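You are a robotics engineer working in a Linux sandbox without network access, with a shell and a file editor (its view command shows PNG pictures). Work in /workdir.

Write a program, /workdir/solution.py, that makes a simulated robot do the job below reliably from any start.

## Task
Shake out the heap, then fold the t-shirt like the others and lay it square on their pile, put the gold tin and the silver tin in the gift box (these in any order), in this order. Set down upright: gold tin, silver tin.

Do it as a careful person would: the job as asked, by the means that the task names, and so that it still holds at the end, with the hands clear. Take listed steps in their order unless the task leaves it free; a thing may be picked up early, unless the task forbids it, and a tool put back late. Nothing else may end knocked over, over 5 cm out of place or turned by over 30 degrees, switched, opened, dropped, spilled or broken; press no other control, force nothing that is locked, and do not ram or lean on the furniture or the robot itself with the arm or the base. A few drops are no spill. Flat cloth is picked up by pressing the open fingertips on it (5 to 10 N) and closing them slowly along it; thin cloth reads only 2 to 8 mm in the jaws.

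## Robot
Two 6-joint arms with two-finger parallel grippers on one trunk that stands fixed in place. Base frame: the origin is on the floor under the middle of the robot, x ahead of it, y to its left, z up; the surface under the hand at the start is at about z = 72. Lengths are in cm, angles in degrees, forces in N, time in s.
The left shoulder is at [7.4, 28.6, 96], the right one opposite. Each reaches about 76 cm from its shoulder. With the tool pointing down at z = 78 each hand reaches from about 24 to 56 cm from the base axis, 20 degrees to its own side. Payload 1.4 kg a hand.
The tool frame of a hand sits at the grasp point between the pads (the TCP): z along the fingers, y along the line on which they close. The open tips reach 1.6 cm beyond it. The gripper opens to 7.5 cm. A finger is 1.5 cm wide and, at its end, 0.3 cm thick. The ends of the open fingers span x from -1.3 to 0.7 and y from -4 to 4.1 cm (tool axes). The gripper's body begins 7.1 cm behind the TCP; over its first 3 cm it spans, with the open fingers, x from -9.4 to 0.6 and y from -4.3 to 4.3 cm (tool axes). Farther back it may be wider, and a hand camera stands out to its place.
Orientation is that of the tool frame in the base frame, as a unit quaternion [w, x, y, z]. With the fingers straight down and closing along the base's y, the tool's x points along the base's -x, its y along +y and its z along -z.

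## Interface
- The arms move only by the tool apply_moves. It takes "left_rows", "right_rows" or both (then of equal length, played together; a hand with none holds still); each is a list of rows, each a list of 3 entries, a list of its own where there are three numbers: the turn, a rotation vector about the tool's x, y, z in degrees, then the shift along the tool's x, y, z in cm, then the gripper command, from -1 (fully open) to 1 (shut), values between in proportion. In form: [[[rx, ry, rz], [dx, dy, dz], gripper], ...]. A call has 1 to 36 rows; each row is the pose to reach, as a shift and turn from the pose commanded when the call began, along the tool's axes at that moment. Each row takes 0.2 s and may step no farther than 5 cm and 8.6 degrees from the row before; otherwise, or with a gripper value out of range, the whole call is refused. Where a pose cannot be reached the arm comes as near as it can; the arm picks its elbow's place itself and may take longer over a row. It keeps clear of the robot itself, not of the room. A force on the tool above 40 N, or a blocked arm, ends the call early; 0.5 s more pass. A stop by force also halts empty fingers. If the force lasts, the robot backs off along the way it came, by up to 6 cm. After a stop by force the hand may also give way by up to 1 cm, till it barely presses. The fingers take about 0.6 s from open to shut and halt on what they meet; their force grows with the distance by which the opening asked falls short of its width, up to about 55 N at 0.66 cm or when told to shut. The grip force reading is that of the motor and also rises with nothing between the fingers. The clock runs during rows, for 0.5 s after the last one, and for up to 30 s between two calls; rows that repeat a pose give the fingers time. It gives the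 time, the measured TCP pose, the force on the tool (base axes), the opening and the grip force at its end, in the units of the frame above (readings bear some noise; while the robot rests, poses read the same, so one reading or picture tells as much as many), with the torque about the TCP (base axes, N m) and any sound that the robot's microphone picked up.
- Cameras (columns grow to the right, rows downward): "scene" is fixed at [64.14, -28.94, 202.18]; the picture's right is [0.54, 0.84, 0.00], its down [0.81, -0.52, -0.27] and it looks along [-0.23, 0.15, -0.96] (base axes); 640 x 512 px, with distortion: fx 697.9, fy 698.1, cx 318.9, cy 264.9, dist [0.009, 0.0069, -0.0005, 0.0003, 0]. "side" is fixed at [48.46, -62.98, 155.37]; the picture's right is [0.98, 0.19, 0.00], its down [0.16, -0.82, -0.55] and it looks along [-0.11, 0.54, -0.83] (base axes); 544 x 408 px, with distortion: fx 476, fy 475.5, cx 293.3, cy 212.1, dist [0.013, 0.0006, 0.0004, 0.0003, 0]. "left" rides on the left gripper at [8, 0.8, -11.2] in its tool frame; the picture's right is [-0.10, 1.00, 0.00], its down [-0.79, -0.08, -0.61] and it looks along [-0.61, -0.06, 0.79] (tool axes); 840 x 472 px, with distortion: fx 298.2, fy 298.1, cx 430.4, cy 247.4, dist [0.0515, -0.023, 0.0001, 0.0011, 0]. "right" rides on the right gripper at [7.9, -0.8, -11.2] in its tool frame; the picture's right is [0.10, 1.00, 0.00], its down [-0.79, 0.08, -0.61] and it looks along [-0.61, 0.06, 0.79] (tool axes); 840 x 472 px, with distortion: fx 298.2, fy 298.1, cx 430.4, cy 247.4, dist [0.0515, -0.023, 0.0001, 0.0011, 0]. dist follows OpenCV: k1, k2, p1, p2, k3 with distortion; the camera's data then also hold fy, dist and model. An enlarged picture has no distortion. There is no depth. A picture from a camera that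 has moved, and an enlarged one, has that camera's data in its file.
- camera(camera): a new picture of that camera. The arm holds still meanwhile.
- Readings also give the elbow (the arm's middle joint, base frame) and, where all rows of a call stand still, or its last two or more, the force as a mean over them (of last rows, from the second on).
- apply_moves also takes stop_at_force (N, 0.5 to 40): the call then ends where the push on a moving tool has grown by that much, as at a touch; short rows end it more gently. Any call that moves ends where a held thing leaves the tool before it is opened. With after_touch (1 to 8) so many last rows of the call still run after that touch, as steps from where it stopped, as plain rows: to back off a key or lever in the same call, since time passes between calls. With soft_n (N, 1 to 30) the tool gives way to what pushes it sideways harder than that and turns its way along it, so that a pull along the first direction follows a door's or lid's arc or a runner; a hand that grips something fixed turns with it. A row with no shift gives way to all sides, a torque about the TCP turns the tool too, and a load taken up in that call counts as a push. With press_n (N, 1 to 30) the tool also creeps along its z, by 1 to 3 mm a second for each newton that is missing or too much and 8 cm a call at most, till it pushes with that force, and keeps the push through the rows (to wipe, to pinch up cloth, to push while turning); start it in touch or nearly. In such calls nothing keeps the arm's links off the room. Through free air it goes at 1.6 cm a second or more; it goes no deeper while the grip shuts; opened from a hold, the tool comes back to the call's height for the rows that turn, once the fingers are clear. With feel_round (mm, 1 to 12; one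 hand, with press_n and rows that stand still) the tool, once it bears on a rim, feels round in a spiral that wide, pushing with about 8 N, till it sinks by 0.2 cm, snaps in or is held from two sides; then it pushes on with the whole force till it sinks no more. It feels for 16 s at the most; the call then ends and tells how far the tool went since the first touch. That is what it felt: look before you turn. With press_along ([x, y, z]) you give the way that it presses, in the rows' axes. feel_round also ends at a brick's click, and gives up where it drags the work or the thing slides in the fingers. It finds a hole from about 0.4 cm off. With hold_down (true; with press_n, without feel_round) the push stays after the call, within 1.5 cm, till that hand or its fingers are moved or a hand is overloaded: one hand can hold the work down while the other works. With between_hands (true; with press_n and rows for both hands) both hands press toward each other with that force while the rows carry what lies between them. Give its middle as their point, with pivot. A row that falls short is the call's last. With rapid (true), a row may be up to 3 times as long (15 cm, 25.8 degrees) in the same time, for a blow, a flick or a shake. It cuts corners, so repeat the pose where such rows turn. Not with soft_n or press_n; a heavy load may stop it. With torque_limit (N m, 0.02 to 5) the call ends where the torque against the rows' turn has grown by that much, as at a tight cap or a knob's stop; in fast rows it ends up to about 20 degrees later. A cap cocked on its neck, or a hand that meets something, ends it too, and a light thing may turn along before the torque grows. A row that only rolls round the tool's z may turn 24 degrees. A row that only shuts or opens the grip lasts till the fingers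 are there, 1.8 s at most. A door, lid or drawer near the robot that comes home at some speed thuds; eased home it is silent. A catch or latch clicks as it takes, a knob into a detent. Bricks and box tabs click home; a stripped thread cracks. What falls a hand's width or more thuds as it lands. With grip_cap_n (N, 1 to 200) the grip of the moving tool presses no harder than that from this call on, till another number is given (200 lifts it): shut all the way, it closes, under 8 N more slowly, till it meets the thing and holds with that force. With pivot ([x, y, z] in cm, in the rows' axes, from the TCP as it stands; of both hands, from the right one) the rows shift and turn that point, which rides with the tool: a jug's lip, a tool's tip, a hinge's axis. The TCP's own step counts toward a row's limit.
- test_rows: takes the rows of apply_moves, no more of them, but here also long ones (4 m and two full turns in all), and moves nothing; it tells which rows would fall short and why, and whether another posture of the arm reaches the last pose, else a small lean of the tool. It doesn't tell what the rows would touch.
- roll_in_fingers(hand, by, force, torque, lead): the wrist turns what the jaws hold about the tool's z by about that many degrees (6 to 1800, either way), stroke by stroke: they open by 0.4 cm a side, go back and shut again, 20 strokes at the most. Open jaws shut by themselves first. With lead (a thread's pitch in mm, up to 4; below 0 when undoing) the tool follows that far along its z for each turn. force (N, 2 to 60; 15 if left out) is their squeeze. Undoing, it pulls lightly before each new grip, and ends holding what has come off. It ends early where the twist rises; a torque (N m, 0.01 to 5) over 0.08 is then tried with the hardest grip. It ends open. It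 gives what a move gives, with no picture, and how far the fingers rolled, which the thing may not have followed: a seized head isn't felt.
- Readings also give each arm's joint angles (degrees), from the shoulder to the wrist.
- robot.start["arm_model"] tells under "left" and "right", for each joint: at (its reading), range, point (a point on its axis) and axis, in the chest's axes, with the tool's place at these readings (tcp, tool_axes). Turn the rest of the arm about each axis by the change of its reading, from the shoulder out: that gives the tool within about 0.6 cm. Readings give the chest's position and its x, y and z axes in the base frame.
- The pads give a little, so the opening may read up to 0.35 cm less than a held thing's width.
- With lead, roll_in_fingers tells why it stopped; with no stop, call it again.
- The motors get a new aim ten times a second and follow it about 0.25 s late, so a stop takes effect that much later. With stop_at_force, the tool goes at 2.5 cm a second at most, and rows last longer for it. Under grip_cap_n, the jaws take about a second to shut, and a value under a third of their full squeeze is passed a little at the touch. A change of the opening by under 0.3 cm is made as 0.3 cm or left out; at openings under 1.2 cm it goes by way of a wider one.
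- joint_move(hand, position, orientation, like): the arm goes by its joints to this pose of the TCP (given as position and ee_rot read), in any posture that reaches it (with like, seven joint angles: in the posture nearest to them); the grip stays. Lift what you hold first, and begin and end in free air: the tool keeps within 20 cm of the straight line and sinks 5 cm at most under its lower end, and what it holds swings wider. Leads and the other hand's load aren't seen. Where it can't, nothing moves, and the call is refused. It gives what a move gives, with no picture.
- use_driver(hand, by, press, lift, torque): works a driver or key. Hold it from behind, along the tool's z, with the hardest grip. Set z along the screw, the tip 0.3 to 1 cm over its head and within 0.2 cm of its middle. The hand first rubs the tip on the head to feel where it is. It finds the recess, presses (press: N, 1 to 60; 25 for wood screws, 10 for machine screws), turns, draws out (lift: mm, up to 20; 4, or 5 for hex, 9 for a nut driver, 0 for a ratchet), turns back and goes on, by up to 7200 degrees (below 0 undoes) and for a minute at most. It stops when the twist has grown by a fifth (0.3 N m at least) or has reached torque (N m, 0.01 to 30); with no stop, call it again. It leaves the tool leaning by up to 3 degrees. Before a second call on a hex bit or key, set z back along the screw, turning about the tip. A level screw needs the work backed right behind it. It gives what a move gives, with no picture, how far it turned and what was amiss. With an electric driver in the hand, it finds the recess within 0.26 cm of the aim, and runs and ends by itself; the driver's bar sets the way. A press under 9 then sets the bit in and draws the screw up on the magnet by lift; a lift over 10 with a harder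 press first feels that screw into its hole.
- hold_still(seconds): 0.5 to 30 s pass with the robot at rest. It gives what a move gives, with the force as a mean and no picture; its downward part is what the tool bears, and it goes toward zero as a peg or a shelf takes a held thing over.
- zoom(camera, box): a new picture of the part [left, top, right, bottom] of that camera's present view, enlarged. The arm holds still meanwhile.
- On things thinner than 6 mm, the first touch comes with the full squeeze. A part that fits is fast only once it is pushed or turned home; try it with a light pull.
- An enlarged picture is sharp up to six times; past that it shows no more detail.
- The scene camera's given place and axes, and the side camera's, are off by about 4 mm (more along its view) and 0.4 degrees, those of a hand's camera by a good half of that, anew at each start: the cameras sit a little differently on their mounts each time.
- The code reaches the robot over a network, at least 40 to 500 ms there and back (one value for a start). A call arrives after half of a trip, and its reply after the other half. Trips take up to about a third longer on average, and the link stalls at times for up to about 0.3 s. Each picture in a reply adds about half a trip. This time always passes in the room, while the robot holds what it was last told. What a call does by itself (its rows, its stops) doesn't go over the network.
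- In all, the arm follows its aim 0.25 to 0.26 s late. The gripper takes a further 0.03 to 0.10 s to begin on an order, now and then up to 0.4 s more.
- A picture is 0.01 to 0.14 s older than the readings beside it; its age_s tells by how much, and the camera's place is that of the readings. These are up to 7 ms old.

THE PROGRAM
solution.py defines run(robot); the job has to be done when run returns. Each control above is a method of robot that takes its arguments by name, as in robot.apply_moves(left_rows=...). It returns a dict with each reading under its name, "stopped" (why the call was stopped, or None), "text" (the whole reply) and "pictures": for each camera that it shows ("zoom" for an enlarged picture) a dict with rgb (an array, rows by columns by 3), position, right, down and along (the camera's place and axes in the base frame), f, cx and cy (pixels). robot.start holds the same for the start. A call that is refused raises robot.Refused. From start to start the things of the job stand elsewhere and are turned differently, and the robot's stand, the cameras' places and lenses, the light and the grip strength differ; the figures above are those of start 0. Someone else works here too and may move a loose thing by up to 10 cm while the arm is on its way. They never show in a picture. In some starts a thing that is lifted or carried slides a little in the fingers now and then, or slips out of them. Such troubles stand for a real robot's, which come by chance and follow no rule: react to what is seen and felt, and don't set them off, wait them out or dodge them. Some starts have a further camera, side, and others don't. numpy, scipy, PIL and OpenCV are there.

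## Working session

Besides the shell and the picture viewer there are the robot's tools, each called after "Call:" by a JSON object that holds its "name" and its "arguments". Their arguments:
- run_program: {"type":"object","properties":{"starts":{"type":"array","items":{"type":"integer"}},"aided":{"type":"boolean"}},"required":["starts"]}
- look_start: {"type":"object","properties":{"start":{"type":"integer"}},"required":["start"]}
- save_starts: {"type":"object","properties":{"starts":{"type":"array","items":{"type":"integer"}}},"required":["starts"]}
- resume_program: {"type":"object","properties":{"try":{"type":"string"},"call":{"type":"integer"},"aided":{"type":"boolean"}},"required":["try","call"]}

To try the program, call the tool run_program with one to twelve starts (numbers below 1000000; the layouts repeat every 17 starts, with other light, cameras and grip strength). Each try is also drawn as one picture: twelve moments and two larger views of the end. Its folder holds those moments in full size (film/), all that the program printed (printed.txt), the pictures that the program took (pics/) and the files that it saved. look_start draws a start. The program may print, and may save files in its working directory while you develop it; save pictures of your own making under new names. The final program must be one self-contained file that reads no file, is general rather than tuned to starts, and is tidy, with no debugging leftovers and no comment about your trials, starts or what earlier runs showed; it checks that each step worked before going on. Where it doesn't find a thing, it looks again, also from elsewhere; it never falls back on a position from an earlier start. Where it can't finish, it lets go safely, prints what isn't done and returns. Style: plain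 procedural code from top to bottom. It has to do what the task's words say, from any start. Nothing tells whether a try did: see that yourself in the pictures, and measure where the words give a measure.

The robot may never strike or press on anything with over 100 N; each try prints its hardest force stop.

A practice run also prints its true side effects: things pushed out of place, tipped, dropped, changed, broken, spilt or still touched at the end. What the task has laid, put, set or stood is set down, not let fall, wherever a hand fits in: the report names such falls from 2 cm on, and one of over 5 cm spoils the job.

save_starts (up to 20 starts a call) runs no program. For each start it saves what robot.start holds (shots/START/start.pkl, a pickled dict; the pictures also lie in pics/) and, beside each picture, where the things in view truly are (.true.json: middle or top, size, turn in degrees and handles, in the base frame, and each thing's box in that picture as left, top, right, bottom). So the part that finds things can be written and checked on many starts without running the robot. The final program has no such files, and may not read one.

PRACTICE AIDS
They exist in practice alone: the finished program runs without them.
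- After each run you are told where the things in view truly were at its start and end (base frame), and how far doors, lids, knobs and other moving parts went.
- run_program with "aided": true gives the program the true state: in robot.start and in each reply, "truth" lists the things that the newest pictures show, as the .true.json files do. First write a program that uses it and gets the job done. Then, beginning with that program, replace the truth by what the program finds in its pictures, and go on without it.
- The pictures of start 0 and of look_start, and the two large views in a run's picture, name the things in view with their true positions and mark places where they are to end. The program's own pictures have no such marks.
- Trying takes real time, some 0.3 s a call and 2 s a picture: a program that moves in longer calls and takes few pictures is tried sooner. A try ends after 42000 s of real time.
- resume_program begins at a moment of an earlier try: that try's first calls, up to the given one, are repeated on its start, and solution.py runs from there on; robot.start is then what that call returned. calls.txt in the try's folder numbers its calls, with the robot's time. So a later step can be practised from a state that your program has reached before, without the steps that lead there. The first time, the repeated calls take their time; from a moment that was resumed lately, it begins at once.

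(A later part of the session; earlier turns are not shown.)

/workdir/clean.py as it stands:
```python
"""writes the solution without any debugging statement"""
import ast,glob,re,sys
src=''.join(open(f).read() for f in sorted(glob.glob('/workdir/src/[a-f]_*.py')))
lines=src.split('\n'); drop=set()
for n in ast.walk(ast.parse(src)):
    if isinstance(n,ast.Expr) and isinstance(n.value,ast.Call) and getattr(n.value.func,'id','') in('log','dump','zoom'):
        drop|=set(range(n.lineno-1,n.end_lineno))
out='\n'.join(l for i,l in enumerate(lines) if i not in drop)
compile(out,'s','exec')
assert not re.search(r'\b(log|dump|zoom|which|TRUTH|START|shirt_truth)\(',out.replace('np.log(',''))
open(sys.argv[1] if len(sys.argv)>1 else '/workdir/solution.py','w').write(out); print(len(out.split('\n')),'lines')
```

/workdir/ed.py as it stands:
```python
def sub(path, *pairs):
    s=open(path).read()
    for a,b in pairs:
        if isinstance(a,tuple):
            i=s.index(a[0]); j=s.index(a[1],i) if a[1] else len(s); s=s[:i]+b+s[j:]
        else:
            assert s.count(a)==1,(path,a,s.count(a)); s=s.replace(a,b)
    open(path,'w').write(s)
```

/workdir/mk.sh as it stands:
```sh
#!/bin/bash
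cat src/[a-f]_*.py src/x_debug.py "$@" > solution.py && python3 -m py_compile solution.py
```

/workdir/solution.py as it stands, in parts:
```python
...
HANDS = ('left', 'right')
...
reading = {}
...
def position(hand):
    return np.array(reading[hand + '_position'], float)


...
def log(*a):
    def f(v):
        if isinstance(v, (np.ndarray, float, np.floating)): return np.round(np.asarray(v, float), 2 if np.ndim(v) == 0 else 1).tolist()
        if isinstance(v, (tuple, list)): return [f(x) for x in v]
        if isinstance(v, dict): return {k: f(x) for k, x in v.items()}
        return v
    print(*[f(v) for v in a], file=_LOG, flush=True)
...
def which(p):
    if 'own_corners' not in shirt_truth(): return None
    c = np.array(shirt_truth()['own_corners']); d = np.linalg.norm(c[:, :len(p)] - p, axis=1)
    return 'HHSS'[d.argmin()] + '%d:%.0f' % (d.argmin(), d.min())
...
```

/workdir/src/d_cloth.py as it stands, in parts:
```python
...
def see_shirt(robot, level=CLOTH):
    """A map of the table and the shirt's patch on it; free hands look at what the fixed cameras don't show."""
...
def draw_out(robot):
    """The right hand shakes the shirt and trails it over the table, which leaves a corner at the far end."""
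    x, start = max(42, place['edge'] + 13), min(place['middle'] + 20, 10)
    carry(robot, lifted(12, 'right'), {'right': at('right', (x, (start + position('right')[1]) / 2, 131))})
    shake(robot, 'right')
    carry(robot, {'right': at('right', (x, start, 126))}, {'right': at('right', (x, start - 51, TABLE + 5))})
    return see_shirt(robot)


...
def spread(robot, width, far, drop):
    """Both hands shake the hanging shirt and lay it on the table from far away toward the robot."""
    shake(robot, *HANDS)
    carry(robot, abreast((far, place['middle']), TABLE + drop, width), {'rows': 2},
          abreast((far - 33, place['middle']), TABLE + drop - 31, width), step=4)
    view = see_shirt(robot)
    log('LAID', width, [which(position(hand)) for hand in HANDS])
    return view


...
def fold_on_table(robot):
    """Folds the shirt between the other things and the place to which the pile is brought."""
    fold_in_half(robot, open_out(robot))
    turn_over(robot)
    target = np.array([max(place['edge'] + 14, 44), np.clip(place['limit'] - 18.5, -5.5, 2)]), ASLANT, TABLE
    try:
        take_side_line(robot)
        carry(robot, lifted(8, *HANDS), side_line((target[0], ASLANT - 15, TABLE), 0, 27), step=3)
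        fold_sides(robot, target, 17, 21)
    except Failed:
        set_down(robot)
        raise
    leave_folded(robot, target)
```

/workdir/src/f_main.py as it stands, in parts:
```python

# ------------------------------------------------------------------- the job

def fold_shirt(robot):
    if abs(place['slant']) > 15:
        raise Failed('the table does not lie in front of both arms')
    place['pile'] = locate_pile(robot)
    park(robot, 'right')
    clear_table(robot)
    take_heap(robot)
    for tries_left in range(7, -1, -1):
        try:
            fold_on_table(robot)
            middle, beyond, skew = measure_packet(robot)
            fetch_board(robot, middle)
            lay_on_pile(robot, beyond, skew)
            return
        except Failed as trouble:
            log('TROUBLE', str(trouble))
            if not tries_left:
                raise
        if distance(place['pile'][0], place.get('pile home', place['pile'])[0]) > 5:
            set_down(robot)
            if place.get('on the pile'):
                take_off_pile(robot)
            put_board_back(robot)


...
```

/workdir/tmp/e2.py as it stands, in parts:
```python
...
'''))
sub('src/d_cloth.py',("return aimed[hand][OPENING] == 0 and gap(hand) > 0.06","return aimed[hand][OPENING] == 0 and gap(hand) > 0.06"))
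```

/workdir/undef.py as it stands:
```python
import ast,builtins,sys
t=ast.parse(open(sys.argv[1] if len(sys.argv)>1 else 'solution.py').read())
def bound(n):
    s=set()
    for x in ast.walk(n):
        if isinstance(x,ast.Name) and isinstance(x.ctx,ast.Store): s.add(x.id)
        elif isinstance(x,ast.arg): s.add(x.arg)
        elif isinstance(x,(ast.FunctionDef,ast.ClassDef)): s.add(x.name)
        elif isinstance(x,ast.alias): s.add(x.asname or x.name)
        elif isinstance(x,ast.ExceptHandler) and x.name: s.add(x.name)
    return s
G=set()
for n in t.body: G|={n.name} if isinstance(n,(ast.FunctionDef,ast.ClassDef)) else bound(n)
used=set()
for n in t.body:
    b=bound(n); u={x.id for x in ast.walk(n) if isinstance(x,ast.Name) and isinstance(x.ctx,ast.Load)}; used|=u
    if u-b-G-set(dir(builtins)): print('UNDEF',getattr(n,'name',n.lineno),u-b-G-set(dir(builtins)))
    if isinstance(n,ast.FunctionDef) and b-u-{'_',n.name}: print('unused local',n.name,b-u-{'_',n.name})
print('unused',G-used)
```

```bash
cd /workdir && python3 - <<'E'
from ed import sub
sub('src/f_main.py',
("""# ------------------------------------------------------------------- the job

""","""# ------------------------------------------------------------------- the job

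PATIENCE = 1450  # the time after which a shirt that came out badly is not begun anew


"""),
("range(7, -1, -1)","range(9, -1, -1)"),
("""        except Failed as trouble:
            log('TROUBLE', str(trouble))
            if not tries_left:
""","""        except Failed:
            if not tries_left or reading['time'] > PATIENCE:
"""))
sub('src/d_cloth.py',
("""    view = see_shirt(robot)
    log('LAID', width, [which(position(hand)) for hand in HANDS])
    return view
""","""    return see_shirt(robot)
"""))
E
./mk.sh; python3 undef.py; python3 clean.py; python3 -m pyflakes solution.py 2>&1 | head; awk 'length>130' solution.py | wc -l; sed -n 1,420p solution.py
```

```text
unused {'resume'}
1786 lines
python3.13: No module named pyflakes
0
import math

import cv2
import numpy as np
from scipy.optimize import least_squares
from scipy.spatial.transform import Rotation

TABLE = 72.0
HANDS = ('left', 'right')
SIDE = {'left': 1, 'right': -1}
OTHER = {'left': 'right', 'right': 'left'}
JOINT_LOW = (-148, -88, 2, -88, 2, -118)
JOINT_HIGH = (173, 118, 175, 88, 178, 118)
UPPER_ARM, FOREARM = 26.4, 25.22
JOINT_STIFFNESS = np.array([8000, 8000, 1000])  # shoulder, elbow, wrist in N cm per radian

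# A hand's pose is [x, y, z, bearing, tilt, roll, opening]: the fingers lean by
# tilt from straight down toward the bearing; with roll 0 the jaws close level.
Z, BEARING, TILT, ROLL, OPENING = range(2, 7)
aimed = {}
reading = {}
place = {}


class Failed(Exception):
    pass


# ---------------------------------------------------------------- geometry

def unit(degrees):
    return np.array([math.cos(math.radians(degrees)), math.sin(math.radians(degrees))])


def heading(v):
    return math.degrees(math.atan2(v[1], v[0]))


def wrap(degrees, period=360.0):
    return (degrees + period / 2) % period - period / 2


def tool_axes(bearing, tilt, roll):
    cb, sb, ct, st, cr, sr = (f(math.radians(a)) for a in (bearing, tilt, roll) for f in (math.cos, math.sin))
    x, y = (-ct * cb, -ct * sb, -st), (-sb, cb, 0.0)
    return ([cr * a - sr * b for a, b in zip(x, y)], [cr * b + sr * a for a, b in zip(x, y)],
            [st * cb, st * sb, -ct])


def rotation(pose):
    return np.array(tool_axes(*pose[BEARING:OPENING])).T


def posture(hand, pose):
    """The joint angles at a pose in radians, and the cm left to the stretched arm."""
    side = SIDE[hand]
    x, _, z = tool_axes(*pose[BEARING:OPENING])
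    wrist = [pose[i] - 4.4 * x[i] - 16.63 * z[i] - o for i, o in enumerate((6, 30 * side, 96))]
    swing = math.atan2(wrist[1], wrist[0])
    c, s = math.cos(swing), math.sin(swing)
    sideways = math.asin(max(-1, min(1, c * z[1] - s * z[0])))
    pitch = math.atan2(-z[2], c * z[0] + s * z[1])
    pitch += 2 * math.pi * (pitch < -math.pi / 2)
    out = math.hypot(wrist[0], wrist[1]) - 7.4 * math.cos(pitch) - 2
    up = wrist[2] + 7.4 * math.sin(pitch)
    spare = UPPER_ARM + FOREARM - math.hypot(out, up)
    span = min(max(math.hypot(out, up), 2.0), UPPER_ARM + FOREARM - 1e-6)
    shoulder = math.atan2(out, up) - math.acos((UPPER_ARM ** 2 + span ** 2 - FOREARM ** 2) / (2 * UPPER_ARM * span))
    elbow = math.pi + 0.24 - math.acos((UPPER_ARM ** 2 + FOREARM ** 2 - span ** 2) / (2 * UPPER_ARM * FOREARM))
    x0 = (-math.sin(pitch) * c, -math.sin(pitch) * s, -math.cos(pitch))
    y0 = (z[1] * x0[2] - z[2] * x0[1], z[2] * x0[0] - z[0] * x0[2], z[0] * x0[1] - z[1] * x0[0])
    roll = math.atan2(sum(a * b for a, b in zip(x, y0)), sum(a * b for a, b in zip(x, x0)))
    return (-side * swing, shoulder, elbow, pitch - shoulder - elbow + math.pi / 2,
            math.pi / 2 + side * sideways, -side * roll), spare


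def joint_margin(hand, pose):
    """Degrees left to the nearest joint limit or to the stretched arm."""
    joints, spare = posture(hand, pose)
    return min(5 * spare, *(min(math.degrees(q) - low, high - math.degrees(q))
                            for q, low, high in zip(joints, JOINT_LOW, JOINT_HIGH)))


def pressing(hand, pose, force):
    """The pose to command so that the soft arm stays at this one and presses down with that force."""
    (swing, shoulder, elbow, *_), _ = posture(hand, pose)
    along = unit(-SIDE[hand] * math.degrees(swing))
    tcp = np.array([(pose[:2] - (6, 30 * SIDE[hand])) @ along, pose[Z]])
    joints = np.cumsum([(2, 96), UPPER_ARM * np.array([math.sin(shoulder), math.cos(shoulder)]),
                        FOREARM * np.array([math.sin(shoulder + elbow - 0.24), math.cos(shoulder + elbow - 0.24)])], 0)
    arms = tcp - joints
    turns = force * arms[:, 0] / JOINT_STIFFNESS
    command = shifted(pose, (*(along * (turns @ arms[:, 1])), -turns @ arms[:, 0]))
    command[TILT] -= math.degrees(turns.sum())
    return command


def outward(hand, point):
    return heading((point[0] - 6, point[1] - 30 * SIDE[hand]))


def with_reach(hand, pose, margin):
    """The pose with the nearest tilt that leaves the joints this margin, or else a smaller one."""
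    trial = [float(v) for v in pose]
    for least in (margin, 0.6 * margin, 0.25 * margin):
        for change in range(0, 111, 2):
            for tilt in (pose[TILT] + change, pose[TILT] - change):
                trial[TILT] = tilt
                if min(-10, pose[TILT]) <= tilt <= 110 and joint_margin(hand, trial) > least:
                    return np.array(trial)
    return pose


def at(hand, point, bearing=None, tilt=0, roll=0, opening=None):
    """A pose within reach; close to the trunk the fingers lean back so that the wrist clears it."""
    if tilt == 0 and abs(point[1]) < 40:
        tilt = np.interp(point[0], (25, 31), (-12, 0))
    return with_reach(hand, np.array([*point, outward(hand, point) if bearing is None else bearing, tilt, roll,
                                      np.nan if opening is None else opening], float), 13)


def shifted(pose, by=(0, 0, 0), opening=None):
    pose = np.array(pose, float)
    pose[:3] += by
    if opening is not None:
        pose[OPENING] = opening
    return pose


# ------------------------------------------------------------------ motion

def position(hand):
    return np.array(reading[hand + '_position'], float)


def gap(hand):
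    return reading[hand + '_grip_width']


def yaw_of(hand):
    return aimed[hand][BEARING] + aimed[hand][ROLL]


def measured_axes(hand):
    w, x, y, z = reading[hand + '_ee_rot']
    return Rotation.from_quat([x, y, z, w]).as_matrix()


def take_measured_pose(hand):
    axes, ahead = measured_axes(hand), outward(hand, position(hand))
    bearing = ahead + wrap(heading(axes[:2, 2]) - ahead, 180)
    tilt = math.degrees(math.atan2(axes[:2, 2] @ unit(bearing), -axes[2, 2]))
    plain = np.array(tool_axes(bearing, tilt, 0))
    roll = math.degrees(math.atan2(-axes[:, 0] @ plain[1], axes[:, 0] @ plain[0]))
    opening = aimed[hand][OPENING] if hand in aimed else gap(hand)
    aimed[hand] = np.array([*position(hand), bearing, tilt, wrap(bearing + roll - ahead) + ahead - bearing, opening])


def as_rows(hand, poses):
    base = rotation(aimed[hand]).T
    return [[Rotation.from_matrix(base @ rotation(p)).as_rotvec(degrees=True).tolist(),
             (base @ (p[:3] - aimed[hand][:3])).tolist(), float(np.clip(1 - p[OPENING] / 3.75, -1, 1))] for p in poses]


def reaches(robot, hand, *poses):
    rows = as_rows(hand, [shifted(pose, opening=aimed[hand][OPENING]) for pose in poses])
    return 'short' not in robot.test_rows(**{hand + '_rows': rows})['text']


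def play(robot, rows, **options):
    """Plays one pose a row for each hand; False if the rows were cut short."""
    count = len(next(iter(rows.values())))
    for first in range(0, count, 36):
        arguments = {}
        for hand, poses in rows.items():
            arguments[hand + '_rows'] = as_rows(hand, poses[first:first + 36])
            aimed[hand] = poses[first:first + 36][-1].copy()
        reading.update(robot.apply_moves(**arguments, **options))
        leeway = 3 if 'out of reach' in reading['text'] else 9
        astray = any(np.linalg.norm(position(hand) - aimed[hand][:3]) > leeway for hand in rows)
        if reading['stopped'] or astray:
            for hand in rows:
                turning = astray or np.abs(rows[hand][first] - aimed[hand])[BEARING:OPENING].max() > 1
                if turning:
                    take_measured_pose(hand)
                aimed[hand][:3] = position(hand)
            return False
    return True


def plan(legs, step, turn):
    """Rows along straight legs, each a dict of poses, with the tilt kept within reach."""
    hands = [hand for hand in HANDS if any(hand in leg for leg in legs)]
    now = {hand: aimed[hand] for hand in hands}
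    rows = {hand: [] for hand in hands}
    for leg in legs:
        goal = {hand: np.where(np.isnan(leg.get(hand, now[hand])), now[hand], leg.get(hand, now[hand]))
                for hand in hands}
        parts = 1 + int(max(np.abs((goal[h] - now[h])[:OPENING] / [3, 3, 3, 8, 8, 8]).max() for h in hands))
        tracks, effort = {}, np.zeros(parts)
        for hand in hands:
            track = np.linspace(now[hand], goal[hand], parts + 1)
            for pose in track[1:]:
                pose[:] = with_reach(hand, pose, np.interp(pose[Z] - TABLE, (6, 10), (3, 9)))
            turns = Rotation.from_matrix([rotation(pose) for pose in track])
            effort = np.maximum(effort, np.maximum(np.linalg.norm(np.diff(track[:, :3], axis=0), axis=1) / step,
                                                   np.degrees((turns[:-1].inv() * turns[1:]).magnitude()) / turn))
            tracks[hand] = track
        effort = np.concatenate([[0], np.cumsum(effort + 1e-6)])
        moments = np.linspace(0, effort[-1], max(int(math.ceil(effort[-1])), leg.get('rows', 1)) + 1)[1:]
        for hand in hands:
            rows[hand] += list(np.stack([np.interp(moments, effort, column) for column in tracks[hand].T], 1))
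            now[hand] = tracks[hand][-1]
    return rows


def move(robot, *legs, step=4.7, turn=7.9, **options):
    """Moves along the legs from where the hands are read to be, which takes out the arms' sag."""
    hands = [hand for hand in HANDS if any(hand in leg for leg in legs)]
    for hand in hands:
        askew = Rotation.from_matrix(measured_axes(hand).T @ rotation(aimed[hand])).magnitude()
        if askew > math.radians(4.5) and np.linalg.norm(reading[hand + '_ft_force']) < 3:
            take_measured_pose(hand)
        aimed[hand][:3] = position(hand)
    done = play(robot, plan(legs, step, turn), **options)
    if 'other arm' in reading['text']:
        play(robot, plan([{hand: here(hand, (0, 4 * SIDE[hand], 0)) for hand in hands}], step, turn))
    elif not done and "robot's body" in reading['text']:
        play(robot, plan([{hand: here(hand) + (3, 0, 2, 0, -10, 0, 0) for hand in hands}], step, turn))
    return done


def go(robot, *legs, **options):
    """A move that has to arrive; one that fell a little short is finished from where it ended."""
    if not move(robot, *legs, **options):
        goal = {hand: leg[hand] for leg in legs for hand in HANDS if hand in leg}
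        close = all(np.linalg.norm(position(hand) - pose[:3]) < 14 for hand, pose in goal.items())
        if reading['stopped'] or not (close and move(robot, goal, **options)):
            raise Failed('a move was cut short')


def here(hand, by=(0, 0, 0), opening=None):
    return shifted([*position(hand), *aimed[hand][BEARING:]], by, opening)


def lifted(up, *hands):
    return {hand: here(hand, (0, 0, up)) for hand in hands}


def parked(hand, opening=None):
    return at(hand, (26, 42, 100) if hand == 'left' else (22, -54, 100), opening=opening)


def park(robot, *hands):
    """Jaws that read empty open first, so that they carry no shred of cloth beyond the table."""
    for _ in range(3 * bool(hands)):
        lifts = {hand: here(hand, (0, 0, max(0, 88 - position(hand)[2])), 3 if gap(hand) < 0.1 else None) for hand in hands}
        if move(robot, {**lifts, 'rows': 3}, {hand: parked(hand) for hand in hands}):
            return


def facing(hand, point, yaw, tilt=0, bearing=None):
    """The jaws close across yaw; the fingers lean outward as far as the reach asks."""
    ahead = outward(hand, point)
    bearing = ahead if bearing is None else bearing
    return at(hand, point, bearing, tilt, ahead + np.clip(wrap(yaw - ahead), -102, 108) - bearing)


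def tips_on(pose, z):
    """The pose shifted so that its fingertips, not its grasp point, are over its place and at this height."""
    return shifted(pose, np.array([0, 0, z + 0.3 - pose[Z]]) - 1.6 * rotation(pose)[:, 2])


def touch_down(robot, hand, pose):
    """Lowers the hand straight till it bears on something; gives how far above the pose it is then read to be."""
    move(robot, {hand: pose}, {hand: shifted(pose, (0, 0, -0.4))}, step=1)
    for _ in range(3):
        if position(hand)[2] < aimed[hand][Z] + 0.5 and reading[hand + '_ft_force'][2] < 4:
            play(robot, {hand: [shifted(aimed[hand], (0, 0, -0.6))]})
    return position(hand)[2] - pose[Z]


def let_go(robot, *hands, opening=3):
    move(robot, {hand: here(hand, (0, 0, 0.3), opening) for hand in hands})
    move(robot, {hand: here(hand, (0, 0, 10)) for hand in hands})


# ------------------------------------------------------------------ vision
# Pictures are redrawn as maps of a level plane; what a camera doesn't show is NaN.

PIXELS = 4
MAP_X, MAP_Y = np.meshgrid(np.arange(-40, 100, 1 / PIXELS), np.arange(-110, 70, 1 / PIXELS), indexing='ij')
MAP = np.stack([MAP_X, MAP_Y], -1).astype(np.float32)


def turned(points, degrees):
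    c, s = unit(degrees)
    return np.asarray(points, float) @ np.array([[c, s], [-s, c]])


def distance(a, b):
    return np.linalg.norm(np.asarray(a)[..., :2] - np.asarray(b)[..., :2], axis=-1)


def project(picture, points):
    offset = np.asarray(points, np.float32) - np.float32(picture['position'])
    depth = offset @ np.float32(picture['along'])
    depth = np.where(depth < 1, np.nan, depth)
    x, y = offset @ np.float32(picture['right']) / depth, offset @ np.float32(picture['down']) / depth
    k1, k2, p1, p2, k3 = picture.get('dist', (0, 0, 0, 0, 0))
    r2 = x * x + y * y
    scale = np.where(r2 > 3.2, np.nan, 1 + r2 * (k1 + r2 * (k2 + r2 * k3)))
    u = x * scale + 2 * p1 * x * y + p2 * (r2 + 2 * x * x)
    v = y * scale + p1 * (r2 + 2 * y * y) + 2 * p2 * x * y
    return np.stack([picture['cx'] + picture['f'] * u, picture['cy'] + picture.get('fy', picture['f']) * v], -1)


def balanced(rgb):
    """The colours scaled so that the light table is white."""
    rgb = cv2.GaussianBlur(rgb, (0, 0), 0.7).astype(np.float32)
    some = rgb[::4, ::4].reshape(-1, 3)
    some = some[some.min(1) > 0.6 * some.max(1)]
    return rgb / np.median(some[some.sum(1) >= np.percentile(some.sum(1), 60)], 0)


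def blank_gripper(picture, hand):
    half = gap(hand) / 2
    finger = [(0.9, -0.2, 1.9), (0.9, 0.5, 1.9), (-1.5, -0.2, 1.9), (1, 3.4, -5), (1, -0.3, -6), (-5, -0.3, -4)]
    parts = [[(x, side * (half + y), z) for x, y, z in finger] for side in (1, -1)]
    parts.append([(x, side * max(4.6, half + 3.2), z) for side in (1, -1) for x, z in ((1, -5.8), (-1, -9), (-6, -4))])
    for part in parts:
        pixels = project(picture, position(hand) + np.array(part) @ measured_axes(hand).T)
        outline = cv2.convexHull(np.int32(pixels[~np.isnan(pixels).any(1)]))
        cv2.fillConvexPoly(picture['colour'], outline, (np.nan,) * 3)


def snap(robot, camera):
    picture = dict(robot.camera(camera=camera)['pictures'][camera])
    picture['colour'] = balanced(picture['rgb'])
    if camera in HANDS:
        blank_gripper(picture, camera)
    return picture


def top_view(picture, z):
    pixels = project(picture, np.dstack([MAP, np.full_like(MAP[..., 0], z)]))
    return cv2.remap(picture['colour'], np.nan_to_num(pixels, nan=-99).astype(np.float32), None, cv2.INTER_LINEAR,
                     borderValue=(np.nan,) * 3)


def known(view):
    return ~np.isnan(view[..., 0])


def teal(view):
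    r, g, b = np.moveaxis(view, -1, 0)
    return (g - r > 0.18 * (g + r)) & (b > 0.8 * g) & (b < 1.2 * g) & (g > 0.05)


def red(view):
    r, g, b = np.moveaxis(view, -1, 0)
    return (r > 1.7 * g) & (r > 1.7 * b) & (g < 1.45 * b) & (r > 0.12)


def ochre(view):
    """The gold tin, the wooden board and the badge on the shirts."""
    r, g, b = np.moveaxis(view, -1, 0)
    return (r > 1.45 * b) & (g > 1.2 * b) & (r > 1.03 * g) & (r < 1.7 * g) & (r > 0.15)


def pale(view, least=0.6):
    return (view.min(-1) > 0.75 * view.max(-1)) & (view.mean(-1) > least)


def morph(mask, operation, radius):
    size = 2 * int(round(radius * PIXELS)) + 1
    disc = cv2.getStructuringElement(cv2.MORPH_ELLIPSE, (size, size))
    return cv2.morphologyEx(mask.astype(np.uint8), operation, disc) > 0


def patches(mask, least):
    """The connected patches of at least that area, largest first, with their holes filled."""
    outlines = cv2.findContours(mask.astype(np.uint8), cv2.RETR_EXTERNAL, cv2.CHAIN_APPROX_NONE)[0]
    outlines = [o for o in outlines if cv2.contourArea(o) >= least * PIXELS ** 2]
    return [cv2.drawContours(np.zeros(mask.shape, np.uint8), [o], -1, 1, -1) > 0
            for o in sorted(outlines, key=cv2.contourArea, reverse=True)]


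def sample(image, points):
    index = np.round((np.asarray(points) - MAP[0, 0]) * PIXELS).astype(int)
    return image[np.clip(index[..., 0], 0, image.shape[0] - 1), np.clip(index[..., 1], 0, image.shape[1] - 1)]


def grid(reach):
    steps = np.arange(-int(reach * PIXELS), int(reach * PIXELS) + 1) / PIXELS
    return np.stack(np.meshgrid(steps, steps, indexing='ij'), -1)


def depth_in(points, centre, angle, size):
    """How far the points lie inside a rectangle; below zero outside it."""
    return np.min(np.array(size) / 2 - abs(turned(points - np.asarray(centre), -angle)), -1)


def fit_rectangle(score, size, near, reach, angles, band=1.5):
    """The centre, angle and quality of the rectangle with most score inside and least outside its border.

    Only a band along the border counts; with none, the whole inside does.
    """
    offsets = grid(int(math.hypot(*size) / 2 + 2))
    near = np.round(np.asarray(near[:2], float) * PIXELS) / PIXELS
    window = np.nan_to_num(sample(score, near + grid(offsets.max() + reach))).astype(np.float32)

    def best_at(angle):
        depth = depth_in(offsets, (0, 0), angle, size)
        kernel = np.float32(np.clip(3 * depth, -1, 1) * np.clip(band - abs(depth), 0, 1) if band else depth > 0)
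        response = cv2.matchTemplate(window, kernel, cv2.TM_CCORR) / abs(kernel).sum()
        return near + grid(reach).reshape(-1, 2)[response.argmax()], float(angle), float(response.max())

    rough = max(map(best_at, angles), key=lambda fit: fit[2])
    return max(map(best_at, rough[1] + np.arange(-3, 3.1, 0.5)), key=lambda fit: fit[2])
```

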